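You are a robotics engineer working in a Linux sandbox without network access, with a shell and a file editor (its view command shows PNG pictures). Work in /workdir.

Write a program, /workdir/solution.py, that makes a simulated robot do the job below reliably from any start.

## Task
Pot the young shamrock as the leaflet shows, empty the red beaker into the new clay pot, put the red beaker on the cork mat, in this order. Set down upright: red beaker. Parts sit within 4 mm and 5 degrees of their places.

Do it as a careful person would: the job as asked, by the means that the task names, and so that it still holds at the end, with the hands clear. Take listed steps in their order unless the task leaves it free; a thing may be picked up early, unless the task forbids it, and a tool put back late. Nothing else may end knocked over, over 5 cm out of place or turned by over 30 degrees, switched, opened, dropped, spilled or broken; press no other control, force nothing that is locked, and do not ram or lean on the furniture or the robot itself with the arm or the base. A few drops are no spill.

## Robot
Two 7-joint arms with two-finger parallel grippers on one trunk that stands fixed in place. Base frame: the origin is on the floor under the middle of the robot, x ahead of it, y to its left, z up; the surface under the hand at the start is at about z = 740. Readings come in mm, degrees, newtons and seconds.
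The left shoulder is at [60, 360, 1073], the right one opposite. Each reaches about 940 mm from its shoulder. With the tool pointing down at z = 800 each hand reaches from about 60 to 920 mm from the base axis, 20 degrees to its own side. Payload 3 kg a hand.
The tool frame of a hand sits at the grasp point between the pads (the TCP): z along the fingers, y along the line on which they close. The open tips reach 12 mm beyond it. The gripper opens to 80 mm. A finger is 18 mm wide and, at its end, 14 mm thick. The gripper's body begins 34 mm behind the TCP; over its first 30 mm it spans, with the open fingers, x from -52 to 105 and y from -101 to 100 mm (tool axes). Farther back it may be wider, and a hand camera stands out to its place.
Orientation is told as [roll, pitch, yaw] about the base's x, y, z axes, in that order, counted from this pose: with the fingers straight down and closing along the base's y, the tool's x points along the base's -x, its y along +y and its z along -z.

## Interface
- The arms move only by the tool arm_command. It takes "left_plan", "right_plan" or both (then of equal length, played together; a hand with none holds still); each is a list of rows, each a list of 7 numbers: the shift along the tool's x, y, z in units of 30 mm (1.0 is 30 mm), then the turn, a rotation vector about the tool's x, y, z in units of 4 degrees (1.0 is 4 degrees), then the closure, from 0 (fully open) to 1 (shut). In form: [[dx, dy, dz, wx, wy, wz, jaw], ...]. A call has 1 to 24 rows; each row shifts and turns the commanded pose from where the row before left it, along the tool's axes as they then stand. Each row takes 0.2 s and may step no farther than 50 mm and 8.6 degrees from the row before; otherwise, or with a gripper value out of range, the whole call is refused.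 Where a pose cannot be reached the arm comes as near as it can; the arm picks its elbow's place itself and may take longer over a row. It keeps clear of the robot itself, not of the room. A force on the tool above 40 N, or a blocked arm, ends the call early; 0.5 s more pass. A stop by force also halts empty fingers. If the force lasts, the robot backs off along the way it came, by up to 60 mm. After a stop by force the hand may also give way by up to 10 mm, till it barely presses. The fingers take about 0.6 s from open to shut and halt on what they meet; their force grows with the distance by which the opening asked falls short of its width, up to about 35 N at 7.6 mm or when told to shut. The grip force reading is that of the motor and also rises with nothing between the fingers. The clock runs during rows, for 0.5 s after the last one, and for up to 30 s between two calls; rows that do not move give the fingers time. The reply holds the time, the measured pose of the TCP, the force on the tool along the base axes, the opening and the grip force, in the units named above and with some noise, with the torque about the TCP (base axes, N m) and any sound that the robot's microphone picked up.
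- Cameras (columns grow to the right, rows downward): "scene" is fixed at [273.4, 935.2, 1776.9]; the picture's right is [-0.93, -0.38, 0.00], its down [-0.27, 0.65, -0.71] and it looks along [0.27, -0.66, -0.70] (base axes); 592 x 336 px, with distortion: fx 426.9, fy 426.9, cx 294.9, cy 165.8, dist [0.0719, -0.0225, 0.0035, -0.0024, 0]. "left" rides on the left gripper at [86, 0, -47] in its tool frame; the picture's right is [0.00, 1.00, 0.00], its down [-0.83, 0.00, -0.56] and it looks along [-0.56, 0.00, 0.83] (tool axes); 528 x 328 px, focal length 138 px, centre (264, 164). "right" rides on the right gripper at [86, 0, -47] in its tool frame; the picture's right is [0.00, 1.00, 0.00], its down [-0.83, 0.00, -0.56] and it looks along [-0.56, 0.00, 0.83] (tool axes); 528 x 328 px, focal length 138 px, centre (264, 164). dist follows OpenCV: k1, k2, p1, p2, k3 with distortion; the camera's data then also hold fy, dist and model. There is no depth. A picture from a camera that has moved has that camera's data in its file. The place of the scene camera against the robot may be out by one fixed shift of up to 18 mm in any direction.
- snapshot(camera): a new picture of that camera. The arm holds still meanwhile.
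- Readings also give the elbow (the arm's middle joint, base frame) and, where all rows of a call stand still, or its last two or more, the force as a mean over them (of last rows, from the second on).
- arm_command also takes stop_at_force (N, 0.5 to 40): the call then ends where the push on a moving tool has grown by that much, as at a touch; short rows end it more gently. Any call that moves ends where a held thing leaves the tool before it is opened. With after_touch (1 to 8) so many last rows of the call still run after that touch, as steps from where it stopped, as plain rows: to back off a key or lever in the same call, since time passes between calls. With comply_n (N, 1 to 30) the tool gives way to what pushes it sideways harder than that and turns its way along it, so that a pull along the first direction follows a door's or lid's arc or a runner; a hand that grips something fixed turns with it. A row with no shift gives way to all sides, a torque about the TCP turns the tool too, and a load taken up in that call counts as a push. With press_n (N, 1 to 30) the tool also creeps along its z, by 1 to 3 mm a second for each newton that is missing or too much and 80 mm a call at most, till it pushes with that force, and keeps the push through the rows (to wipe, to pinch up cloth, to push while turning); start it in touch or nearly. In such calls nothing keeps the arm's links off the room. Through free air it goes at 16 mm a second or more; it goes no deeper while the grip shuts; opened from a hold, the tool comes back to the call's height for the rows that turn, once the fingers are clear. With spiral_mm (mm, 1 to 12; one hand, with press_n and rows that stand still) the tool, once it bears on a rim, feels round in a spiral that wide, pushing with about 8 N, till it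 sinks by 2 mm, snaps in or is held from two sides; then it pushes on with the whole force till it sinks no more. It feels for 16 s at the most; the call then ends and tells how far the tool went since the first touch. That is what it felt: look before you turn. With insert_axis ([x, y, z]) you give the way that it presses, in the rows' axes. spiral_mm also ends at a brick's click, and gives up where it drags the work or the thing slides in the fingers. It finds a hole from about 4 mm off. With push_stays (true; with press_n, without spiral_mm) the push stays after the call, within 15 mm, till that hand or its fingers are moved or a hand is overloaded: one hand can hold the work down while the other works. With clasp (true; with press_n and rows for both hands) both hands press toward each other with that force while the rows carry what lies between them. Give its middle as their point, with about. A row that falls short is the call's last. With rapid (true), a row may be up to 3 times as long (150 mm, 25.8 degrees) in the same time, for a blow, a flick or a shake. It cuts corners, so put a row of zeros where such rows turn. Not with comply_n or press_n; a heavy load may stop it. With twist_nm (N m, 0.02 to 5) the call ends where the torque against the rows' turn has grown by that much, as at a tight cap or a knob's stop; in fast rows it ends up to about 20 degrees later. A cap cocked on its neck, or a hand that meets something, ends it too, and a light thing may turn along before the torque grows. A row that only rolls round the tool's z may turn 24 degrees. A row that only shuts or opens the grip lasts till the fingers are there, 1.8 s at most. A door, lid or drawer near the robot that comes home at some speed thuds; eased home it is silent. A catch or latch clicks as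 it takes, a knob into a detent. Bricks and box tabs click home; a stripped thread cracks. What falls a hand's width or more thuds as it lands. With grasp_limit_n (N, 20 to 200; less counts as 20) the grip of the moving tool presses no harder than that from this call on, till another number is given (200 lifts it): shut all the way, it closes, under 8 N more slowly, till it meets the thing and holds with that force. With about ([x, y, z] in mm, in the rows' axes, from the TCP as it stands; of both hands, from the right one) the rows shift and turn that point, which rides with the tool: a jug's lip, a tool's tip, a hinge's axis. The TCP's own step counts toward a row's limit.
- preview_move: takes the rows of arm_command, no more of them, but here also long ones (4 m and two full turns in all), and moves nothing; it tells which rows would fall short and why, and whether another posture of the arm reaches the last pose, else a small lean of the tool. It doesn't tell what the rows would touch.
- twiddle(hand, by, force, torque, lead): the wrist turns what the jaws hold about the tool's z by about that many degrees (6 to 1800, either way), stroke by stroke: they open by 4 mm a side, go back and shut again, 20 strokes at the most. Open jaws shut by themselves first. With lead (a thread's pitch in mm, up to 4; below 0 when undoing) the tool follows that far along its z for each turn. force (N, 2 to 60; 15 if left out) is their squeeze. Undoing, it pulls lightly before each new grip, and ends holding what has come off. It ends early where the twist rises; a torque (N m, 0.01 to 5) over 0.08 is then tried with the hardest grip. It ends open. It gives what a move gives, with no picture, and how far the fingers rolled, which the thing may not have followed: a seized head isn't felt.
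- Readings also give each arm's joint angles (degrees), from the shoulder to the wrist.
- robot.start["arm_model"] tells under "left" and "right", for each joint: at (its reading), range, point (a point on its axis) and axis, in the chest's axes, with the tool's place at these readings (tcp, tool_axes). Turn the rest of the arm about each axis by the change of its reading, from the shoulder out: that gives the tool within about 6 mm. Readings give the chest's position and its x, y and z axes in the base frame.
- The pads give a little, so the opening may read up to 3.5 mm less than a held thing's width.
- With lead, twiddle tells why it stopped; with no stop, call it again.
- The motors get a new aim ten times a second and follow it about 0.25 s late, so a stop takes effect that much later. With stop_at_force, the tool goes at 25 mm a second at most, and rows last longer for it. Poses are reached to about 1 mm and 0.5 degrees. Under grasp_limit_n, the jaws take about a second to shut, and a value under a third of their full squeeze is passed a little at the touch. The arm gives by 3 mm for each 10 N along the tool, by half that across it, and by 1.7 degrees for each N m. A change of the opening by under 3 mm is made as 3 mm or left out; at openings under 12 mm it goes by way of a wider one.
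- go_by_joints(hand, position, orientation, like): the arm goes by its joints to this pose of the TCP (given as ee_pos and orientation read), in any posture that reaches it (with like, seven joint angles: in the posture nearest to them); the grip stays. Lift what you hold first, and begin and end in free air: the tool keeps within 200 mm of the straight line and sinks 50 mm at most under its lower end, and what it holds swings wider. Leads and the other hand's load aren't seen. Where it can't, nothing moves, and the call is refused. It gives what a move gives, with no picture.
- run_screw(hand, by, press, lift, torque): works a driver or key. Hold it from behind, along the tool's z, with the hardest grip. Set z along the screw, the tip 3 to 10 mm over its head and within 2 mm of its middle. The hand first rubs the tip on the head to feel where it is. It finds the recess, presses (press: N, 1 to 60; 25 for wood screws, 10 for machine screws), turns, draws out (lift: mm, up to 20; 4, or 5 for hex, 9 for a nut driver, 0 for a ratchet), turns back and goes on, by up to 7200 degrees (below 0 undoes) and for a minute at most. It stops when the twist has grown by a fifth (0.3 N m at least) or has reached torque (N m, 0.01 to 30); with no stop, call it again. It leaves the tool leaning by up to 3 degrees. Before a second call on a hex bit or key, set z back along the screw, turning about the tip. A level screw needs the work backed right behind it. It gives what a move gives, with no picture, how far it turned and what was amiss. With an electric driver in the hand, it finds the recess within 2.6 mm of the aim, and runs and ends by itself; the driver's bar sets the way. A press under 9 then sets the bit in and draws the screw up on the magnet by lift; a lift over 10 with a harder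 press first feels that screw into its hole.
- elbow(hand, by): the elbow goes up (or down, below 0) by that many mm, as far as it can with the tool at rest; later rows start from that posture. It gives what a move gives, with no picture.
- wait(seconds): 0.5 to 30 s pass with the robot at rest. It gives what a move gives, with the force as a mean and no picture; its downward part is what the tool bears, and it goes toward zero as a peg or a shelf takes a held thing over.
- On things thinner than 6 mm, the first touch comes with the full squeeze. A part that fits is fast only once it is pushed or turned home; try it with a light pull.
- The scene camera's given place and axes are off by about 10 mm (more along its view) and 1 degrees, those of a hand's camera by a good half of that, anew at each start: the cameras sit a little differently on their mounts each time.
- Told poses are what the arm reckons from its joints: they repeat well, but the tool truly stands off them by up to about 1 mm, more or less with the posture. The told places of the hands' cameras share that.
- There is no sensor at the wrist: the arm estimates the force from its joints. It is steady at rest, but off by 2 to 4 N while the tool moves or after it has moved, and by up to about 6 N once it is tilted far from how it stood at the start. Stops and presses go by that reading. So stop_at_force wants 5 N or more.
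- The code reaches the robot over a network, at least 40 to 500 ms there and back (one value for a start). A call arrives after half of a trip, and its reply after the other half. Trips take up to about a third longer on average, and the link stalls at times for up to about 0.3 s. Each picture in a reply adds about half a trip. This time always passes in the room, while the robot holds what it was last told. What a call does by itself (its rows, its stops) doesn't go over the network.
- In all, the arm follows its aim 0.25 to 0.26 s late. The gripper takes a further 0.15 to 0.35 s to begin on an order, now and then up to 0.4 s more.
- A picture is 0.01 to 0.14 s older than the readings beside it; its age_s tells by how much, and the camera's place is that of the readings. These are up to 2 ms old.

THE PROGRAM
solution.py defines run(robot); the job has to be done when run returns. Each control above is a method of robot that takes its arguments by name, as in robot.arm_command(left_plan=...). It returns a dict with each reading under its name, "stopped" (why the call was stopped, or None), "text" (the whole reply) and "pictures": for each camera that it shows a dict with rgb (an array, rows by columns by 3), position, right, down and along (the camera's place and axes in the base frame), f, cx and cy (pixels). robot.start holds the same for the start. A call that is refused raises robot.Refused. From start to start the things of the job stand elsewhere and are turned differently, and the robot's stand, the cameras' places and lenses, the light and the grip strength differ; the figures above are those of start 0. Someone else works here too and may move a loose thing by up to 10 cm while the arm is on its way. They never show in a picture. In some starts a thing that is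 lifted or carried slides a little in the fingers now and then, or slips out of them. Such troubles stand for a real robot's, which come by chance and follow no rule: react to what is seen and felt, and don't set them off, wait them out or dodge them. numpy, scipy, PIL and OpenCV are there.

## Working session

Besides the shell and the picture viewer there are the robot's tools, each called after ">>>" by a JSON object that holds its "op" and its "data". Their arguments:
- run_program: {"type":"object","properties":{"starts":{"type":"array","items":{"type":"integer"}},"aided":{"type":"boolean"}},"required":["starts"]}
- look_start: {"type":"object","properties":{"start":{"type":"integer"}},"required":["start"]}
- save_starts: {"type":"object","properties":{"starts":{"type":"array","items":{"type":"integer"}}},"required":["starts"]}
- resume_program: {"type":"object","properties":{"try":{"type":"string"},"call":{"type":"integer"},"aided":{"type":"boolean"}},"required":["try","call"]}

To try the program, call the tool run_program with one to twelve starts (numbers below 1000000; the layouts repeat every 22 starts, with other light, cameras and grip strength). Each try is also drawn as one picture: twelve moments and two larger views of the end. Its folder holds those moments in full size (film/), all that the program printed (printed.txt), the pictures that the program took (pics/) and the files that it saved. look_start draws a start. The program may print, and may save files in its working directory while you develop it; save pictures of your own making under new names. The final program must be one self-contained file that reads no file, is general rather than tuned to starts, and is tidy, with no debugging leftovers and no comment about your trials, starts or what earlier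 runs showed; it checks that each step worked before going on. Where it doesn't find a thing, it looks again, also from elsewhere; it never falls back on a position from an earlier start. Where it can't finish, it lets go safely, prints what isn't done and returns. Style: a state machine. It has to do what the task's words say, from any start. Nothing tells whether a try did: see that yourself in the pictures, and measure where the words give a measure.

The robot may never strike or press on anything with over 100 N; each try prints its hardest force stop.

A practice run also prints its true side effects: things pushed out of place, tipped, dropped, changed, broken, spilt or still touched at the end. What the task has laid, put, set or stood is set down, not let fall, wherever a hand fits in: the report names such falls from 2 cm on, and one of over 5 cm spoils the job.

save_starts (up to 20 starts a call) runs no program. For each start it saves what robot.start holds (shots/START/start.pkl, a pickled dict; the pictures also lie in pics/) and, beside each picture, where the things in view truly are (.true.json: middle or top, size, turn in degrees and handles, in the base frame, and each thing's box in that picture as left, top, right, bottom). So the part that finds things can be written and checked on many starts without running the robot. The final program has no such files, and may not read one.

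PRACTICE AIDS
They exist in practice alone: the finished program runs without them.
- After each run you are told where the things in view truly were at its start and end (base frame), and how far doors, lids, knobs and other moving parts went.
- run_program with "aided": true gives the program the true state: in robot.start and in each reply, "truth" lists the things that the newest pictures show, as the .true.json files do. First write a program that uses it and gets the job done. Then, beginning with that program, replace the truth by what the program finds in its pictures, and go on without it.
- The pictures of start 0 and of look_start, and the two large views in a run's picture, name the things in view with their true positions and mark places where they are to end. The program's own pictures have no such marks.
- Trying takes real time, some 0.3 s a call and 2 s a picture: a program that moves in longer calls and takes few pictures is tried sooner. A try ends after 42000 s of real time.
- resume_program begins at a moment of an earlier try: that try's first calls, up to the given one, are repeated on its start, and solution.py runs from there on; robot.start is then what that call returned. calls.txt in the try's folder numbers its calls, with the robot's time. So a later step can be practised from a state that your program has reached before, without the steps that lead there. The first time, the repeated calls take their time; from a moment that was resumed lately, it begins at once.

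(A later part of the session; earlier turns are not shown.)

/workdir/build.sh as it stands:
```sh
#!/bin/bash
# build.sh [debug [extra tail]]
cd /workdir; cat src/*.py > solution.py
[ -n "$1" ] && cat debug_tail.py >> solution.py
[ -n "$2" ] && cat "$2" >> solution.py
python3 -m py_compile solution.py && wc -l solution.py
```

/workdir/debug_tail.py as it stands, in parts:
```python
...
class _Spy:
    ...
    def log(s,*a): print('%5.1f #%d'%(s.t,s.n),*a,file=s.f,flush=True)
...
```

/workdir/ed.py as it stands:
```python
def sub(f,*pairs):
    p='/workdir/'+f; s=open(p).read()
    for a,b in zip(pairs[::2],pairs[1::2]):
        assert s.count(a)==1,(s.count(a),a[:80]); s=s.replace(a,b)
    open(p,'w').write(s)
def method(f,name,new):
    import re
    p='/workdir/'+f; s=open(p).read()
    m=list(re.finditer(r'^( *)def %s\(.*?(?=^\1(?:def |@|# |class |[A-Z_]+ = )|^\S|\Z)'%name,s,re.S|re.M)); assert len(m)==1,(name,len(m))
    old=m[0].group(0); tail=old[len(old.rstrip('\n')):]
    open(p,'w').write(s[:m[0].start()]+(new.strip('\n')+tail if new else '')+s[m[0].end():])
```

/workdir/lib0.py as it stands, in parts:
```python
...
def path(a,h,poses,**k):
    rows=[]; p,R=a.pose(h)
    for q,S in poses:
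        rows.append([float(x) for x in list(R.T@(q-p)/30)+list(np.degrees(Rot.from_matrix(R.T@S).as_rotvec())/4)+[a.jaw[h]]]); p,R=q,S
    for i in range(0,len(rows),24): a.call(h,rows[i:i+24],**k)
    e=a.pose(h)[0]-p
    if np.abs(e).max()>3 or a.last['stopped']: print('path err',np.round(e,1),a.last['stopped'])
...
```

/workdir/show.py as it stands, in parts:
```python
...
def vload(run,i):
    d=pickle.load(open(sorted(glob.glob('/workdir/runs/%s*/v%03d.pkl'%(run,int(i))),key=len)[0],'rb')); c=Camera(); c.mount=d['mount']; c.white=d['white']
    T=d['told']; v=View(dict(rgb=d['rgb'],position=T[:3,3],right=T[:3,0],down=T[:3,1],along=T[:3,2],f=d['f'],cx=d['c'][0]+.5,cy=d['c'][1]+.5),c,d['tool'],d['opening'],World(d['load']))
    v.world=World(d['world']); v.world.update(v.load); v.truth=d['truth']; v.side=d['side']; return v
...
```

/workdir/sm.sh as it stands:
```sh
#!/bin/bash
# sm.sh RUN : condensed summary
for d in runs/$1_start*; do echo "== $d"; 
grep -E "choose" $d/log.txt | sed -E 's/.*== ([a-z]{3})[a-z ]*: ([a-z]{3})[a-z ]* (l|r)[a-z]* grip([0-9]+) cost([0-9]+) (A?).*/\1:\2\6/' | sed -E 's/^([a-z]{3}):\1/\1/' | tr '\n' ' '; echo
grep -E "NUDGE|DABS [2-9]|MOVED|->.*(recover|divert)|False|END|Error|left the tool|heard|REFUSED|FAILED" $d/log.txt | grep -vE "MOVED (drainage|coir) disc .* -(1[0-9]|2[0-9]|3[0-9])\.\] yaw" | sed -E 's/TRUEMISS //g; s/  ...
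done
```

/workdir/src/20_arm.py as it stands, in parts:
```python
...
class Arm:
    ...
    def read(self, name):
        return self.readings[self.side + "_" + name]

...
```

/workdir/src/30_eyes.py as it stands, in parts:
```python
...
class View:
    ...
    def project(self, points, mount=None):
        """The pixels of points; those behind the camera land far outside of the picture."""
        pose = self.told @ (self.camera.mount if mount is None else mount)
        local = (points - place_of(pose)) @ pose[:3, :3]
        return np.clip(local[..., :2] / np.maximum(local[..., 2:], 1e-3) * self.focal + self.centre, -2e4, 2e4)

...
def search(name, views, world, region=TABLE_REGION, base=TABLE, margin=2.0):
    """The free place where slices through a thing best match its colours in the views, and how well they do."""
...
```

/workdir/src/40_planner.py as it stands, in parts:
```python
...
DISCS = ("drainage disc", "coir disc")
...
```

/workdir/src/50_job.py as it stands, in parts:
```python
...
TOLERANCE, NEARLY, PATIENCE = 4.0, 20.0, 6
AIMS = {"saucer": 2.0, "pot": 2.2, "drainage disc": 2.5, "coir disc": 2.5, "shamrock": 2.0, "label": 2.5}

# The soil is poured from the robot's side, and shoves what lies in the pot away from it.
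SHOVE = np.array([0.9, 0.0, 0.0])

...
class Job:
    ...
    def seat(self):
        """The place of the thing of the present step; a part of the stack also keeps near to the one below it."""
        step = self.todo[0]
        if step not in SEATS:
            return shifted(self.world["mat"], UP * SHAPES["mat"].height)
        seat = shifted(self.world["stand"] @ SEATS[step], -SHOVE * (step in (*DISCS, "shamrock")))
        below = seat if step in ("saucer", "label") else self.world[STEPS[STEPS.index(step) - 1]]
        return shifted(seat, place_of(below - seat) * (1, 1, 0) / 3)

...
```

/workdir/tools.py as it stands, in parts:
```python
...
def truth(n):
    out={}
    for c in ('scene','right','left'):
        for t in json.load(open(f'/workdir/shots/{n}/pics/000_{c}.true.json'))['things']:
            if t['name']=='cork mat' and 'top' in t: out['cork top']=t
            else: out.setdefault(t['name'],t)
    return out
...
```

```bash
cd /workdir; ./sm.sh 119 200
```

```text
== runs/119_start327
sau pot dra coi coi:lab sha:beaA sha lab:beaA lab soi:bea soi:bea bea bea 
261.2 #134    MOVED coir disc [762.0, 45.0, 777.0] [4. 1. 0.] yaw 0.0 tilt 0 arm_command tcp [-14.  -6.  36.] -> [-10.  -4.  34.]
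265.7 #136 NUDGE coir disc (-4.5,-1.1) z771 > (-0.6,-0.0) z771 way 4.9 az 21 divert (0.4,1.0) z752
646.8 #328 carry -> divert 
657.1 #333    MOVED beaker [561.0, 182.0, 815.0] [-3. -7. -4.] yaw 1.0 tilt 2 arm_command tcp [ -3.  -4. -23.] -> [ -3.  -4. -23.]
778.4 #385 carry -> divert 
845.8 #426    MOVED beaker [779.0, -383.0, 817.0] [-13.  -1.  -1.] yaw 13.0 tilt 0 arm_command tcp [ -1.   2. -12.] -> [ -1.   2. -12.]
847.2 #427    MOVED beaker [766.0, -384.0, 816.0] [6. 6. 0.] yaw -2.0 tilt 1 arm_command tcp [ 12.   3. -11.] -> [ 12.   3. -11.]
927.4 #477 END todo [] [] sauc (-0.6,-0.0) z746 pot (0.4,1.0) z752 drai (-1.6,-0.0) z759 coir (0.4,0.0) z771 sham (0.4,0.0) z784 labe (0.0,0.4) z747 beak (1.2,-0.8) z746
== runs/119_start330
sau:staA sau:staA sau pot draA dra dra:shaA dra:lab coiA coi sha lab soi:bea 
381.5 #193 NUDGE drainage disc (2.6,-3.2) z759 > (1.2,-1.8) z759 way 4.1 az 137 divert (-0.3,-0.4) z752
817.8 #394 END todo [] [] sauc (0.4,-1.1) z746 pot (-0.3,-0.4) z752 drai (1.2,-1.8) z759 coir (-1.0,-1.2) z771 sham (-0.2,-1.9) z784 labe (0.8,-0.9) z747 beak (1.8,-1.3) z746
== runs/119_start331
sau:staA sau pot pot dra coi coi:lab sha lab soi:bea 
122.6 #68    MOVED pot [826.0, 201.0, 783.0] [-87. -26.   0.] yaw 0.0 tilt 0 arm_command tcp [-395.  279.  337.] -> [-64.  37.  83.]
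122.6 #69 confirm v24 pot False s0.06/245 
122.6 #69 approach -> recover 
282.7 #159    MOVED coir disc [806.0, -73.0, 777.0] [-3.  3.  0.] yaw 0.0 tilt 0 arm_command tcp [  6. -10.  45.] -> [ 4. -6. 45.]
286.7 #161 NUDGE coir disc (1.9,1.4) z771 > (-1.6,-3.1) z771 way 4.3 az 228 divert (0.3,-1.9) z752
575.8 #303 END todo [] [] sauc (0.0,0.1) z746 pot (0.3,-1.9) z752 drai (0.4,-2.9) z759 coir (-1.6,-3.1) z771 sham (-0.7,-2.0) z784 labe (-1.3,-0.3) z747 beak (1.4,0.4) z746
== runs/119_start332
sau pot dra coi sha lab soi:bea 
480.6 #238 END todo [] [] sauc (-0.2,-0.9) z746 pot (1.8,-1.1) z752 drai (2.7,-2.2) z759 coir (1.7,-2.1) z771 sham (1.0,0.0) z784 labe (0.3,-0.2) z747 beak (0.7,0.7) z746
```

```bash
cd /workdir; cat > /tmp/fin.py <<'EOF'
import re,glob,sys,numpy as np
rows=[]
for d in sorted(glob.glob('/workdir/runs/*/log.txt')):
    r=d.split('/')[-2]
    if int(r[:3])<int(sys.argv[1]) or (len(sys.argv)>2 and int(r[:3])>int(sys.argv[2])): continue
    L=open(d).read(); m=re.search(r'END todo \[\].*',L)
    if not m or 'examine v11' not in L: continue
    v=np.array(re.findall(r'\((-?[\d.]+),(-?[\d.]+)\)',m.group(0)),float)
    if len(v)!=7: continue
    seen={}
    for k,a,b,c,e in re.findall(r'SEEN (\w+)[\w ]*? [\d.]+ seen \((-?[\d.]+),(-?[\d.]+)\) TRUEMISS \((-?[\d.]+),(-?[\d.]+)\)',L): seen[k]=np.array([a,b,c,e],float)
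    rows.append((r,v,seen)); n=np.linalg.norm(v,axis=1)
    if n[:6].max()>3: print(r,np.round(n,1),{k[:4]:np.round(s,1).tolist() for i,(k,s) in enumerate(seen.items()) if n[i]>3})
V=np.array([r[1] for r in rows]); print(len(V),'rms',np.round(np.sqrt((V**2).sum(2).mean(0)),2),'max',np.round(np.linalg.norm(V,axis=2).max(0),1))
for i,k in enumerate(('saucer','pot','drainage','coir','shamrock','label')):
    S=np.array([r[2][k] for r in rows if k in r[2]]); E=np.array([r[1][i] for r in rows if k in r[2]])
    f=lambda x:np.round(np.sqrt((x**2).sum(1).mean()),2)
    print(k,'seen',f(S[:,:2]),'true then',f(S[:,2:]),'seen-true',f(S[:,:2]-S[:,2:]),np.round((S[:,:2]-S[:,2:]).mean(0),2),'later move',f(E-S[:,2:]),np.round((E-S[:,2:]).mean(0),2))
EOF
python3 /tmp/fin.py 106
```

```text
108_start309 [1.  1.5 2.2 3.8 3.  0.4 1. ] {}
108_start311 [ 0.7  1.7  1.   3.1  2.   0.7 10. ] {}
108_start314 [1.  2.4 1.2 3.2 1.6 1.7 0. ] {}
108_start315 [2.1 1.2 0.3 3.4 2.1 0.9 2.2] {}
109_start313 [2.2 2.2 1.4 2.7 7.3 1.  1.4] {'sham': [-0.1, 1.0, -0.8, 2.2]}
109_start317 [0.4 1.8 1.2 3.6 6.2 1.1 2.8] {'coir': [-2.6, -0.4, -2.6, -0.1], 'sham': [-1.0, -0.2, -0.6, -0.0]}
112_start313 [1.5 1.5 3.1 2.9 2.6 0.4 1. ] {'drai': [-0.5, -2.6, -1.0, -2.9]}
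113_start324 [2.2 1.3 3.3 1.7 1.3 1.8 1.5] {'drai': [-1.1, -1.4, -1.6, -1.1]}
119_start331 [0.1 1.9 2.9 3.5 2.1 1.3 1.5] {'coir': [-1.4, -2.7, -1.6, -3.1]}
119_start332 [0.9 2.1 3.5 2.7 1.  0.4 1. ] {'drai': [1.2, -2.0, 1.7, -2.1]}
27 rms [1.34 1.33 1.93 2.29 2.42 1.03 2.39] max [ 2.3  2.4  3.5  3.8  7.3  2.3 10. ]
saucer seen 1.34 true then 1.36 seen-true 0.69 [0.13 0.1 ] later move 0.45 [ 0.11 -0.03]
pot seen 1.05 true then 1.24 seen-true 0.84 [-0.16 -0.24] later move 0.3 [-0.02  0.  ]
drainage seen 1.76 true then 1.95 seen-true 0.66 [0.03 0.23] later move 0.79 [-0.02  0.08]
coir seen 1.76 true then 1.91 seen-true 0.62 [0.09 0.12] later move 1.4 [-0.13  0.27]
shamrock seen 1.6 true then 1.54 seen-true 0.86 [ 0.22 -0.18] later move 2.27 [-0.28  0.77]
label seen 0.57 true then 1.05 seen-true 0.86 [ 0.33 -0.01] later move 0.0 [0. 0.]
```

```bash
cd /workdir; cat >> /tmp/fin.py <<'EOF'
R=np.linalg.norm(V[:,1:5]-V[:,0:4],axis=2); print('rel. to below: rms',np.round(np.sqrt((R**2).mean(0)),2),'n>4',(R>4).sum(0),np.round(R[R>3.5],1))
R=np.linalg.norm(V[:,2:5]-V[:,1:2],axis=2); print('rel. to pot: rms',np.round(np.sqrt((R**2).mean(0)),2),'n>4',(R>4).sum(0),np.round(R[R>3.5],1))
out=[]
for r,v,s in rows:
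    L=open('/workdir/runs/%s/log.txt'%r).read(); yaw=float(re.findall(r'SEEN label.*yaw (-?\d+)',L)[-1]); c,sn=np.cos(np.radians(yaw)),np.sin(np.radians(yaw)); Rm=np.array([[c,-sn],[sn,c]])
    m=re.findall(r'POURED TRUEMISS \((-?[\d.]+),(-?[\d.]+)\).*?TRUEMISS \((-?[\d.]+),(-?[\d.]+)\)',L)
    if int(r[:3])>=108: out.append(np.concatenate([Rm@(v[i]-s[k][2:]) for i,k in ((2,'drainage'),(3,'coir'),(4,'shamrock'))]+[Rm@v[i] for i in (1,2,3,4)])); print(r[-8:],np.round(out[-1][:6],1),re.findall(r'POUR .*? az (-?\d+)',L)[-2:])
out=np.array(out); print(np.round(np.median(out,0),2),np.round(out.mean(0),2),np.round(out.std(0),2),sep='\n')
EOF
python3 /tmp/fin.py 106 | tail -30
```

```text
108_start309 [1.  1.5 2.2 3.8 3.  0.4 1. ] {}
108_start311 [ 0.7  1.7  1.   3.1  2.   0.7 10. ] {}
108_start314 [1.  2.4 1.2 3.2 1.6 1.7 0. ] {}
108_start315 [2.1 1.2 0.3 3.4 2.1 0.9 2.2] {}
109_start313 [2.2 2.2 1.4 2.7 7.3 1.  1.4] {'sham': [-0.1, 1.0, -0.8, 2.2]}
109_start317 [0.4 1.8 1.2 3.6 6.2 1.1 2.8] {'coir': [-2.6, -0.4, -2.6, -0.1], 'sham': [-1.0, -0.2, -0.6, -0.0]}
112_start313 [1.5 1.5 3.1 2.9 2.6 0.4 1. ] {'drai': [-0.5, -2.6, -1.0, -2.9]}
113_start324 [2.2 1.3 3.3 1.7 1.3 1.8 1.5] {'drai': [-1.1, -1.4, -1.6, -1.1]}
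119_start331 [0.1 1.9 2.9 3.5 2.1 1.3 1.5] {'coir': [-1.4, -2.7, -1.6, -3.1]}
119_start332 [0.9 2.1 3.5 2.7 1.  0.4 1. ] {'drai': [1.2, -2.0, 1.7, -2.1]}
27 rms [1.34 1.33 1.93 2.29 2.42 1.03 2.39] max [ 2.3  2.4  3.5  3.8  7.3  2.3 10. ]
saucer seen 1.34 true then 1.36 seen-true 0.69 [0.13 0.1 ] later move 0.45 [ 0.11 -0.03]
pot seen 1.05 true then 1.24 seen-true 0.84 [-0.16 -0.24] later move 0.3 [-0.02  0.  ]
drainage seen 1.76 true then 1.95 seen-true 0.66 [0.03 0.23] later move 0.79 [-0.02  0.08]
coir seen 1.76 true then 1.91 seen-true 0.62 [0.09 0.12] later move 1.4 [-0.13  0.27]
shamrock seen 1.6 true then 1.54 seen-true 0.86 [ 0.22 -0.18] later move 2.27 [-0.28  0.77]
label seen 0.57 true then 1.05 seen-true 0.86 [ 0.33 -0.01] later move 0.0 [0. 0.]
rel. to below: rms [1.45 1.84 2.48 2.33] n>4 [0 1 3 2] [4.1 5.1 7.8 4.1 4.1 3.6 5. ]
rel. to pot: rms [1.84 2.25 2.11] n>4 [1 2 2] [4.5 3.6 6.3 5.1 5.  4.1 3.6]Traceback (most recent call last):
  File "/tmp/fin.py", line 23, in <module>
    L=open('/workdir/runs/%s/log.txt'%r).read(); yaw=float(re.findall(r'SEEN label.*yaw (-?\d+)',L)[-1]); c,sn=np.cos(np.radians(yaw)),np.sin(np.radians(yaw)); Rm=np.array([[c,-sn],[sn,c]])
                                                           ~~~~~~~~~~~~~~~~~~~~~~~~~~~~~~~~~~~~~~~~^^^^
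IndexError: list index out of range
```

```bash
cd /workdir; python3 /tmp/fin.py 108 | tail -32 | tail -n +5
```

```text
109_start313 [2.2 2.2 1.4 2.7 7.3 1.  1.4] {'sham': [-0.1, 1.0, -0.8, 2.2]}
109_start317 [0.4 1.8 1.2 3.6 6.2 1.1 2.8] {'coir': [-2.6, -0.4, -2.6, -0.1], 'sham': [-1.0, -0.2, -0.6, -0.0]}
112_start313 [1.5 1.5 3.1 2.9 2.6 0.4 1. ] {'drai': [-0.5, -2.6, -1.0, -2.9]}
113_start324 [2.2 1.3 3.3 1.7 1.3 1.8 1.5] {'drai': [-1.1, -1.4, -1.6, -1.1]}
119_start331 [0.1 1.9 2.9 3.5 2.1 1.3 1.5] {'coir': [-1.4, -2.7, -1.6, -3.1]}
119_start332 [0.9 2.1 3.5 2.7 1.  0.4 1. ] {'drai': [1.2, -2.0, 1.7, -2.1]}
27 rms [1.34 1.33 1.93 2.29 2.42 1.03 2.39] max [ 2.3  2.4  3.5  3.8  7.3  2.3 10. ]
saucer seen 1.34 true then 1.36 seen-true 0.69 [0.13 0.1 ] later move 0.45 [ 0.11 -0.03]
pot seen 1.05 true then 1.24 seen-true 0.84 [-0.16 -0.24] later move 0.3 [-0.02  0.  ]
drainage seen 1.76 true then 1.95 seen-true 0.66 [0.03 0.23] later move 0.79 [-0.02  0.08]
coir seen 1.76 true then 1.91 seen-true 0.62 [0.09 0.12] later move 1.4 [-0.13  0.27]
shamrock seen 1.6 true then 1.54 seen-true 0.86 [ 0.22 -0.18] later move 2.27 [-0.28  0.77]
label seen 0.57 true then 1.05 seen-true 0.86 [ 0.33 -0.01] later move 0.0 [0. 0.]
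rel. to below: rms [1.45 1.84 2.48 2.33] n>4 [0 1 3 2] [4.1 5.1 7.8 4.1 4.1 3.6 5. ]
rel. to pot: rms [1.84 2.25 2.11] n>4 [1 2 2] [4.5 3.6 6.3 5.1 5.  4.1 3.6]Traceback (most recent call last):
  File "/tmp/fin.py", line 23, in <module>
    L=open('/workdir/runs/%s/log.txt'%r).read(); yaw=float(re.findall(r'SEEN label.*yaw (-?\d+)',L)[-1]); c,sn=np.cos(np.radians(yaw)),np.sin(np.radians(yaw)); Rm=np.array([[c,-sn],[sn,c]])
                                                           ~~~~~~~~~~~~~~~~~~~~~~~~~~~~~~~~~~~~~~~~^^^^
IndexError: list index out of range
```

```bash
cd /workdir; sed -i "s/re.findall(r'SEEN label.\*yaw (-?\\\\d+)',L)/re.findall(r'SEEN .*yaw (-?\\\\d+)',L)/" /tmp/fin.py; grep -n "yaw=float" /tmp/fin.py | cut -c1-140; python3 /tmp/fin.py 108 2>&1| tail -31
```

```text
23:    L=open('/workdir/runs/%s/log.txt'%r).read(); yaw=float(re.findall(r'SEEN .*yaw (-?\d+)',L)[-1]); c,sn=np.cos(np.radians(yaw)),np.sin(
108_start309 [1.  1.5 2.2 3.8 3.  0.4 1. ] {}
108_start311 [ 0.7  1.7  1.   3.1  2.   0.7 10. ] {}
108_start314 [1.  2.4 1.2 3.2 1.6 1.7 0. ] {}
108_start315 [2.1 1.2 0.3 3.4 2.1 0.9 2.2] {}
109_start313 [2.2 2.2 1.4 2.7 7.3 1.  1.4] {'sham': [-0.1, 1.0, -0.8, 2.2]}
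109_start317 [0.4 1.8 1.2 3.6 6.2 1.1 2.8] {'coir': [-2.6, -0.4, -2.6, -0.1], 'sham': [-1.0, -0.2, -0.6, -0.0]}
112_start313 [1.5 1.5 3.1 2.9 2.6 0.4 1. ] {'drai': [-0.5, -2.6, -1.0, -2.9]}
113_start324 [2.2 1.3 3.3 1.7 1.3 1.8 1.5] {'drai': [-1.1, -1.4, -1.6, -1.1]}
119_start331 [0.1 1.9 2.9 3.5 2.1 1.3 1.5] {'coir': [-1.4, -2.7, -1.6, -3.1]}
119_start332 [0.9 2.1 3.5 2.7 1.  0.4 1. ] {'drai': [1.2, -2.0, 1.7, -2.1]}
27 rms [1.34 1.33 1.93 2.29 2.42 1.03 2.39] max [ 2.3  2.4  3.5  3.8  7.3  2.3 10. ]
saucer seen 1.34 true then 1.36 seen-true 0.69 [0.13 0.1 ] later move 0.45 [ 0.11 -0.03]
pot seen 1.05 true then 1.24 seen-true 0.84 [-0.16 -0.24] later move 0.3 [-0.02  0.  ]
drainage seen 1.76 true then 1.95 seen-true 0.66 [0.03 0.23] later move 0.79 [-0.02  0.08]
coir seen 1.76 true then 1.91 seen-true 0.62 [0.09 0.12] later move 1.4 [-0.13  0.27]
shamrock seen 1.6 true then 1.54 seen-true 0.86 [ 0.22 -0.18] later move 2.27 [-0.28  0.77]
label seen 0.57 true then 1.05 seen-true 0.86 [ 0.33 -0.01] later move 0.0 [0. 0.]
rel. to below: rms [1.45 1.84 2.48 2.33] n>4 [0 1 3 2] [4.1 5.1 7.8 4.1 4.1 3.6 5. ]
rel. to pot: rms [1.84 2.25 2.11] n>4 [1 2 2] [4.5 3.6 6.3 5.1 5.  4.1 3.6]
Traceback (most recent call last):
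  File "/tmp/fin.py", line 23, in <module>
    L=open('/workdir/runs/%s/log.txt'%r).read(); yaw=float(re.findall(r'SEEN .*yaw (-?\d+)',L)[-1]); c,sn=np.cos(np.radians(yaw)),np.sin(np.radians(yaw)); Rm=np.array([[c,-sn],[sn,c]])
                                                           ~~~~~~~~~~~~~~~~~~~~~~~~~~~~~~~~~~~^^^^
IndexError: list index out of range
```

```bash
cd /workdir; python3 /tmp/fin.py 109 2>&1| tail -25
```

```text
start313 [ 1.   1.   0.9  2.   5.  -0. ] ['-89', '73']
start316 [ 0.   0.  -1.  -0.1  0.   0. ] ['9', '-130']
start317 [ 0.  0. -1.  0.  2.  6.] ['18', '-121']
start318 [-0.   0.9  1.   1.   2.   1. ] ['-97', '65']
start319 [ 0.  0.  1. -0.  0.  1.] ['-87', '75']
start320 [0. 0. 0. 0. 0. 0.] ['-94', '58']
start313 [0.  0.  1.  0.9 1.  1. ] ['-92', '70']
start317 [0. 0. 0. 0. 0. 0.] ['21', '-118']
start322 [ 1.  0.  1. -1.  0.  0.] ['85', '-87']
start323 [ 1.  -1.  -0.  -0.9  1.  -0.1] ['58', '58']
start324 [-1.  1.  3. -0.  1. -0.] ['-92', '60']
start325 [ 0.  0.  0.  0.  1. -0.] ['-91', '71']
start326 [0. 0. 1. 0. 1. 1.] ['-110', '42']
start327 [ 0.  0.  2. -1.  1. -3.] ['94', '-58']
start328 [ 0.   0.   0.   0.  -0.1  1. ] ['63', '93']
start329 [1.  0.  2.  2.  1.9 2.9] ['-105', '57']
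start327 [ 1.   0.1  1.  -0.   0.9  1. ] ['-66', '96']
start330 [ 0.  0.  0.  0.  1. -0.] ['-104', '68']
start331 [-1.  0.  0.  0.  0.  0.] ['-106', '75']
start332 [1.  0.  1.  0.  1.1 1. ] ['-88', '93']
[ 0.    0.    0.95  0.    0.99  0.   -0.01  0.24 -0.71 -0.02 -0.11  0.03
  0.02  0.9 ]
[ 0.19  0.15  0.57  0.14  0.95  0.66  0.1   0.18 -0.71  0.11 -0.29  0.25
  0.28  1.  ]
[0.59 0.47 1.   0.77 1.14 1.59 0.98 0.8  1.55 1.09 1.64 1.3  1.82 1.48]
```

```bash
cd /workdir; python3 - <<'EOF'
import sys; sys.path.insert(0,'/workdir')
from ed import *
sub('src/50_job.py','-SHOVE * (step in (*DISCS, "shamrock"))','-SHOVE * (step in ("coir disc", "shamrock"))',
'SHOVE = np.array([0.9, 0.0, 0.0])','SHOVE = np.array([0.8, 0.0, 0.0])',
'and shoves what lies in the pot away from it.','and shoves the upper parts in the pot away from it.',
'"coir disc": 2.5, "shamrock"','"coir disc": 2.2, "shamrock"')
EOF
./build.sh debug; cp -r src tmp/bak120
```

```text
1857 solution.py
```

>>> {"op": "run_program", "data": {"starts": [333,334,335,336], "aided": true}}

```text
start 333: the program ran to its end; ended at 637 s after 337 calls; force stops 0; side effects: none; picture: runs/120_start333/film.png
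truly, at the start (base frame, mm): wooden pot stand middle [741.0, 20.0, 750.0], turned -89.0 degrees; yellow name label middle [632.0, -127.0, 769.0], turned -100.0 degrees; glazed saucer middle [639.0, 271.0, 753.0], turned -81.0 degrees; new clay pot middle [852.0, 247.0, 783.0], turned -76.0 degrees; drainage disc middle [782.0, 441.0, 746.0], turned -102.0 degrees; coir disc middle [615.0, 434.0, 747.0], turned 7.0 degrees; young shamrock middle [670.0, -422.0, 763.0], turned 180.0 degrees; red beaker middle [753.0, -165.0, 810.0], turned 157.0 degrees; cork mat top [625.0, -265.0, 745.0], turned -118.0 degrees; fifth young leaf tuft middle [655.0, -400.0, 834.0], turned to 0.0 degrees (shut -45.0, open 60.0); fourth young leaf tuft middle [686.0, -401.0, 836.0], turned to 0.0 degrees (shut -45.0, open 60.0); first young leaf tuft middle [642.0, -430.0, 830.0], turned to 0.0 degrees (shut -45.0, open 60.0); third young leaf tuft middle [695.0, -429.0, 838.0], turned to 0.0 degrees (shut -45.0, open 60.0); second young leaf tuft middle [670.0, -450.0, 834.0], turned to 0.0 degrees (shut -45.0, open 60.0); cork mat middle [625.0, -265.0, 743.0], turned -118.0 degrees; little label block middle [632.0, -127.0, 750.0], turned -100.0 degrees
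truly, at the end (base frame, mm): wooden pot stand middle [741.0, 20.0, 750.0], turned -89.0 degrees; yellow name label middle [654.0, 19.0, 769.0], turned -89.0 degrees; glazed saucer middle [759.0, 21.0, 759.0], turned -124.0 degrees; new clay pot middle [759.0, 21.0, 795.0], turned -86.0 degrees; coir disc middle [758.0, 22.0, 777.0], turned -22.0 degrees; young shamrock middle [758.0, 22.0, 807.0], turned 120.0 degrees; red beaker middle [625.0, -264.0, 816.0], turned -7.0 degrees; cork mat top [625.0, -265.0, 745.0], turned -118.0 degrees
truly, parts that move: fifth young leaf tuft turns from -45 (shut) to 60 (open) degrees: 0 at the start, -0.7 to 0 on the way, -0.7 at the end; fourth young leaf tuft turns from -45 (shut) to 60 (open) degrees: 0 at the start, -12.4 to 0 on the way, -0.5 at the end; first young leaf tuft turns from -45 (shut) to 60 (open) degrees: 0 at the start, 0 to 0 on the way, -0 at the end; third young leaf tuft turns from -45 (shut) to 60 (open) degrees: 0 at the start, -0.7 to 0.8 on the way, -0.5 at the end; second young leaf tuft turns from -45 (shut) to 60 (open) degrees: 0 at the start, -21.4 to 0 on the way, -0.6 at the end

start 334: the program ran to its end; ended at 633 s after 302 calls; force stops 0; side effects: none; picture: runs/120_start334/film.png
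truly, at the start (base frame, mm): wooden pot stand middle [677.0, 42.0, 750.0], turned -63.0 degrees; yellow name label middle [623.0, -138.0, 769.0], turned -99.0 degrees; glazed saucer middle [651.0, 270.0, 753.0], turned -168.0 degrees; new clay pot middle [854.0, 396.0, 783.0], turned 87.0 degrees; drainage disc middle [583.0, 439.0, 746.0], turned -116.0 degrees; coir disc middle [717.0, 411.0, 747.0], turned 50.0 degrees; young shamrock middle [745.0, -314.0, 763.0], turned 125.0 degrees; red beaker middle [787.0, -162.0, 810.0], turned 85.0 degrees; cork mat top [589.0, -290.0, 745.0], turned -87.0 degrees; first young leaf tuft middle [722.0, -296.0, 830.0], turned to 0.0 degrees (shut -45.0, open 60.0); second young leaf tuft middle [723.0, -330.0, 834.0], turned to 0.0 degrees (shut -45.0, open 60.0); fifth young leaf tuft middle [754.0, -288.0, 834.0], turned to 0.0 degrees (shut -45.0, open 60.0); little label block middle [623.0, -138.0, 750.0], turned -99.0 degrees; cork mat middle [589.0, -290.0, 743.0], turned -87.0 degrees; third young leaf tuft middle [754.0, -338.0, 838.0], turned to 0.0 degrees (shut -45.0, open 60.0); fourth young leaf tuft middle [772.0, -314.0, 836.0], turned to 0.0 degrees (shut -45.0, open 60.0)
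truly, at the end (base frame, mm): wooden pot stand middle [677.0, 42.0, 750.0], turned -63.0 degrees; yellow name label middle [600.0, 2.0, 769.0], turned -63.0 degrees; glazed saucer middle [690.0, 49.0, 759.0], turned 159.0 degrees; new clay pot middle [691.0, 50.0, 795.0], turned 37.0 degrees; young shamrock middle [690.0, 50.0, 807.0], turned 151.0 degrees; red beaker middle [590.0, -291.0, 816.0], turned -46.0 degrees; cork mat top [589.0, -290.0, 745.0], turned -87.0 degrees
truly, parts that move: first young leaf tuft turns from -45 (shut) to 60 (open) degrees: 0 at the start, -5 to 0 on the way, -0.6 at the end; second young leaf tuft turns from -45 (shut) to 60 (open) degrees: 0 at the start, -20 to 0 on the way, -0.7 at the end; fifth young leaf tuft turns from -45 (shut) to 60 (open) degrees: 0 at the start, -33.2 to 0 on the way, -0.6 at the end; third young leaf tuft turns from -45 (shut) to 60 (open) degrees: 0 at the start, 0 to 0.1 on the way, 0.1 at the end; fourth young leaf tuft turns from -45 (shut) to 60 (open) degrees: 0 at the start, 0 to 0 on the way, -0 at the end

start 335: the program ran to its end; ended at 684 s after 320 calls; force stops 0; side effects: none; picture: runs/120_start335/film.png
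truly, at the start (base frame, mm): wooden pot stand middle [825.0, -74.0, 750.0], turned -103.0 degrees; yellow name label middle [618.0, -177.0, 769.0], turned -101.0 degrees; glazed saucer middle [604.0, 239.0, 753.0], turned -179.0 degrees; new clay pot middle [765.0, 288.0, 783.0], turned 89.0 degrees; drainage disc middle [590.0, 386.0, 746.0], turned -158.0 degrees; coir disc middle [742.0, 449.0, 747.0], turned -146.0 degrees; young shamrock middle [622.0, -1.0, 763.0], turned 142.0 degrees; red beaker middle [863.0, -316.0, 810.0], turned 91.0 degrees; cork mat top [653.0, -369.0, 745.0], turned -50.0 degrees; third young leaf tuft middle [637.0, -22.0, 838.0], turned to 0.0 degrees (shut -45.0, open 60.0); second young leaf tuft middle [605.0, -23.0, 834.0], turned to 0.0 degrees (shut -45.0, open 60.0); little label block middle [618.0, -177.0, 750.0], turned -101.0 degrees; fifth young leaf tuft middle [624.0, 27.0, 834.0], turned to 0.0 degrees (shut -45.0, open 60.0); fourth young leaf tuft middle [648.0, 6.0, 836.0], turned to 0.0 degrees (shut -45.0, open 60.0); cork mat middle [653.0, -369.0, 743.0], turned -50.0 degrees; first young leaf tuft middle [595.0, 10.0, 830.0], turned to 0.0 degrees (shut -45.0, open 60.0)
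truly, at the end (base frame, mm): wooden pot stand middle [800.0, -89.0, 750.0], turned -102.0 degrees; yellow name label middle [715.0, -70.0, 769.0], turned -102.0 degrees; glazed saucer middle [817.0, -94.0, 759.0], turned 136.0 degrees; new clay pot middle [816.0, -92.0, 795.0], turned 44.0 degrees; young shamrock middle [816.0, -91.0, 807.0], turned 144.0 degrees; red beaker middle [654.0, -370.0, 816.0], turned 55.0 degrees; cork mat top [653.0, -369.0, 745.0], turned -50.0 degrees
truly, parts that move: third young leaf tuft turns from -45 (shut) to 60 (open) degrees: 0 at the start, 0 to 0 on the way, -0 at the end; second young leaf tuft turns from -45 (shut) to 60 (open) degrees: 0 at the start, -18.1 to 0 on the way, -0.7 at the end; fifth young leaf tuft turns from -45 (shut) to 60 (open) degrees: 0 at the start, -28.9 to 0 on the way, -0.5 at the end; fourth young leaf tuft turns from -45 (shut) to 60 (open) degrees: 0 at the start, 0 to 0 on the way, -0 at the end; first young leaf tuft turns from -45 (shut) to 60 (open) degrees: 0 at the start, -2.9 to 0 on the way, -0.6 at the end

start 336: the program ran to its end; ended at 700 s after 335 calls; force stops 0; side effects: none; picture: runs/120_start336/film.png
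truly, at the start (base frame, mm): wooden pot stand middle [777.0, -128.0, 750.0], turned 170.0 degrees; yellow name label middle [591.0, -256.0, 769.0], turned -67.0 degrees; glazed saucer middle [579.0, 125.0, 753.0], turned 49.0 degrees; new clay pot middle [823.0, 127.0, 783.0], turned -66.0 degrees; drainage disc middle [587.0, -81.0, 746.0], turned -30.0 degrees; coir disc middle [802.0, 365.0, 747.0], turned -135.0 degrees; young shamrock middle [851.0, -303.0, 763.0], turned -164.0 degrees; red beaker middle [774.0, -474.0, 810.0], turned 117.0 degrees; cork mat top [608.0, -420.0, 745.0], turned -1.0 degrees; cork mat middle [608.0, -420.0, 743.0], turned -1.0 degrees; little label block middle [591.0, -256.0, 750.0], turned -67.0 degrees
truly, at the end (base frame, mm): wooden pot stand middle [777.0, -128.0, 750.0], turned -177.0 degrees; yellow name label middle [773.0, -41.0, 769.0], turned -177.0 degrees; glazed saucer middle [778.0, -145.0, 759.0], turned 22.0 degrees; new clay pot middle [778.0, -145.0, 795.0], turned -76.0 degrees; young shamrock middle [777.0, -145.0, 807.0], turned -143.0 degrees; red beaker middle [608.0, -421.0, 816.0], turned 101.0 degrees; cork mat top [608.0, -420.0, 745.0], turned -1.0 degrees; cork mat middle [608.0, -420.0, 743.0], turned -1.0 degrees
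truly, parts that move: fifth young leaf tuft turns from -45 (shut) to 60 (open) degrees: 0 at the start, -28 to 0 on the way, -0.5 at the end; fourth young leaf tuft turns from -45 (shut) to 60 (open) degrees: 0 at the start, 0 to 0 on the way, -0 at the end; first young leaf tuft turns from -45 (shut) to 60 (open) degrees: 0 at the start, -2.3 to 0 on the way, -0.6 at the end; third young leaf tuft turns from -45 (shut) to 60 (open) degrees: 0 at the start, -0.7 to 0 on the way, -0.7 at the end; second young leaf tuft turns from -45 (shut) to 60 (open) degrees: 0 at the start, -17.8 to 0 on the way, -0.6 at the end
```

```bash
cd /workdir; ./sm.sh 120 200
```

```text
== runs/120_start333
sau  88.4 #46 choose == saucer: PRESS (0s cpu) 117.0 #58 choose == saucer: PRESS (0s cpu) pot dra coi coi:lab sha lab soi:bea bea 
299.5 #159 NUDGE coir disc (-1.8,-2.0) z771 > (-0.7,0.0) z771 way 4.8 az 83 divert (-0.7,2.0) z752
561.0 #283    MOVED beaker [626.0, -265.0, 817.0] [ 7. 13. -1.] yaw -15.0 tilt 0 arm_command tcp [ -1.   3. -13.] -> [ -1.   3. -13.]
562.2 #284    MOVED beaker [633.0, -252.0, 816.0] [-9. -5.  0.] yaw -2.0 tilt 0 arm_command tcp [ -8. -10. -12.] -> [ -8. -10. -12.]
637.1 #337 END todo [] [] sauc (-0.7,2.0) z746 pot (-0.7,2.0) z752 drai (-0.7,2.0) z759 coir (-1.7,1.0) z771 sham (-1.7,1.0) z784 labe (-0.5,0.5) z747 beak (-0.9,-0.5) z746
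== runs/120_start334
sau pot dra dra coi sha lab soi:bea soi:bea 
150.8 #77    STOP arm_command stopped in row 18 (left hand): the held thing left the tool; the commanded pose is now the
150.8 #77 carry -> recover 
152.2 #78    MOVED drainage disc [630.0, 259.0, 750.0] [ 4. -3. -4.] yaw 23.0 tilt 180 arm_command tcp [  47. -171.  136.] -> [  47. -171.  136.]
158.4 #82 examine v29 drainage disc False s0.14/3600 
163.9 #86 find v31 drainage disc False 0.72 s0.32/78400 
449.9 #220 carry -> divert 
459.9 #225    MOVED beaker [582.0, 181.0, 812.0] [ 7. -3. -2.] yaw 0.0 tilt 0 arm_command tcp [ -3.   1. -15.] -> [ -3.  -0. -15.]
633.0 #302 END todo [] [] sauc (-0.3,-1.2) z746 pot (-0.8,0.1) z752 drai (1.0,1.4) z759 tilt180 coir (1.5,0.1) z771 sham (-1.2,-0.8) z784 labe (0.7,0.7) z747 beak (1.1,0.9) z746
== runs/120_start335
sau:staA sau pot draA dra coiA coi sha lab soi:bea 
684.2 #320 END todo [] [] sauc (1.4,1.7) z746 pot (-0.4,0.3) z752 drai (-0.8,2.2) z759 coir (-0.8,2.2) z771 sham (-1.4,0.1) z784 labe (-0.9,0.4) z747 beak (1.4,0.1) z746
== runs/120_start336
sau:staA sau pot dra dra:lab coiA coi sha lab soi:bea 
269.6 #136    MOVED drainage disc [775.0, -143.0, 765.0] [ 3. -1.  0.] yaw 0.0 tilt 0 arm_command tcp [-10.   2.  45.] -> [-6.  3. 44.]
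274.2 #138 NUDGE drainage disc (2.8,-1.1) z759 > (-0.2,0.0) z759 way 4.3 az 161 divert (-0.1,1.0) z752
700.2 #335 END todo [] [] sauc (-0.1,1.0) z746 pot (-0.1,1.0) z752 drai (-0.2,0.0) z759 coir (-0.2,-1.0) z771 sham (0.9,1.0) z784 labe (-0.6,0.4) z747 beak (0.0,-1.0) z746
```

```bash
cd /workdir; grep -n -A14 "left the tool" runs/120_start334/log.txt | cut -c1-170; grep "examine.*drainage" runs/120_start334/log.txt | cut -c1-120; grep "examine.*drainage" runs/120_start335/log.txt | cut -c1-120
```

```text
38:150.8 #77    STOP arm_command stopped in row 18 (left hand): the held thing left the tool; the commanded pose is now the
39-150.8 #77 carry -> recover 
40-152.2 #78    MOVED drainage disc [630.0, 259.0, 750.0] [ 4. -3. -4.] yaw 23.0 tilt 180 arm_command tcp [  47. -171.  136.] -> [  47. -171.  136.]
41-158.4 #82 watch v29 doubted {'drainage disc'} 
42-158.4 #82 confirm v29 stand True s0.99/135 e(-0.6,-0.3,0.1 y0) 
43-158.4 #82 examine v29 drainage disc False s0.14/3600 e(41.4,-171.1,61.1 t0/180) 
44-163.9 #86 find v31 drainage disc False 0.72 s0.32/78400 e(-20.6,-115.1,61.1 t0/180) 
45-163.9 #86 find v31 drainage disc True 0.72 s0.87/230400 e(-0.4,0.1,-0.5 t0/180) 
46-163.9 #86 seek v31 drainage disc True e(-0.4,0.1,-0.5 t0/180) 
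47-163.9 #86 choose == drainage disc: drainage disc left grip1 cost6  (4s cpu)
48-171.9 #88 confirm v32 drainage disc True s0.88/3600 e(-0.1,-0.3,-0.5 t0/180) 
49-174.3 #90 confirm v33 drainage disc True s0.91/3600 e(0.4,0.1,-0.5 t0/180) 
50-176.5 #92 confirm v34 drainage disc True s0.82/3600 e(0.8,-0.6,-0.5 t0/180) 
51-183.2 #96 weigh_up v35 True o54.6 priore(-1.0,-0.1,-0.6 t0/180) s0.03/117 e(-1.2,-0.1,-0.7 t0/180) 
52-183.2 #96 grasp open 54.6 -> carry intool [-0.8  0.1 -1.8] 
158.4 #82 examine v29 drainage disc False s0.14/3600 e(41.4,-171.1,61.1 t0/180) 
212.3 #110 examine v38 drainage disc True s0.87/3600 e(-0.4,-1.1,-0.5 t0/180) 
232.1 #113 examine v35 drainage disc True s0.87/3600 e(0.6,0.1,-0.5) 
290.1 #140 examine v41 drainage disc True s0.84/3600 e(-0.3,-0.5,-0.5) 
```

```bash
cd /workdir; python3 - <<'EOF'
from show import *
ims=[]
for r,i in (('120_start334',38),('120_start335',35),('120_start334',33),('120_start334',25)):
    v=vload(r,i); c=v.project(np.array([v.truth['drainage disc']['centre']],float))[0].astype(int); w=40
    ims.append(cv2.resize(v.rgb[max(c[1]-w,0):c[1]+w,c[0]-w:c[0]+w].astype(np.uint8),(320,320),interpolation=cv2.INTER_CUBIC))
cv2.imwrite('tmp/a.png',np.hstack(ims)[...,::-1])
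EOF
grep -n "v3[5-7]" runs/120_start334/log.txt | cut -c1-130
```

```text
51:183.2 #96 weigh_up v35 True o54.6 priore(-1.0,-0.1,-0.6 t0/180) s0.03/117 e(-1.2,-0.1,-0.7 t0/180) 
53:187.2 #98 weigh_up v36 True o54.6 priore(-0.1,-0.2,-0.7 t9/171) s0.66/119 e(-0.9,-0.3,0.1 t9/171) 
54:187.2 #98 confirm v36 stand True s1.00/136 e(-0.9,0.0,0.1 y0) 
55:187.2 #98 confirm v36 pot True s0.99/172 e(-1.0,-0.4,-0.8) 
56:190.1 #100 weigh_up v37 True o54.6 priore(-1.9,-0.2,-1.1 t9/171) s0.61/118 e(-2.1,-0.3,-0.9 t9/171) 
57:190.1 #100 confirm v37 stand True s0.99/150 e(-1.0,0.0,0.1 y0) 
58:190.1 #100 confirm v37 pot True s1.00/173 e(-1.1,-0.2,-0.8) 
```

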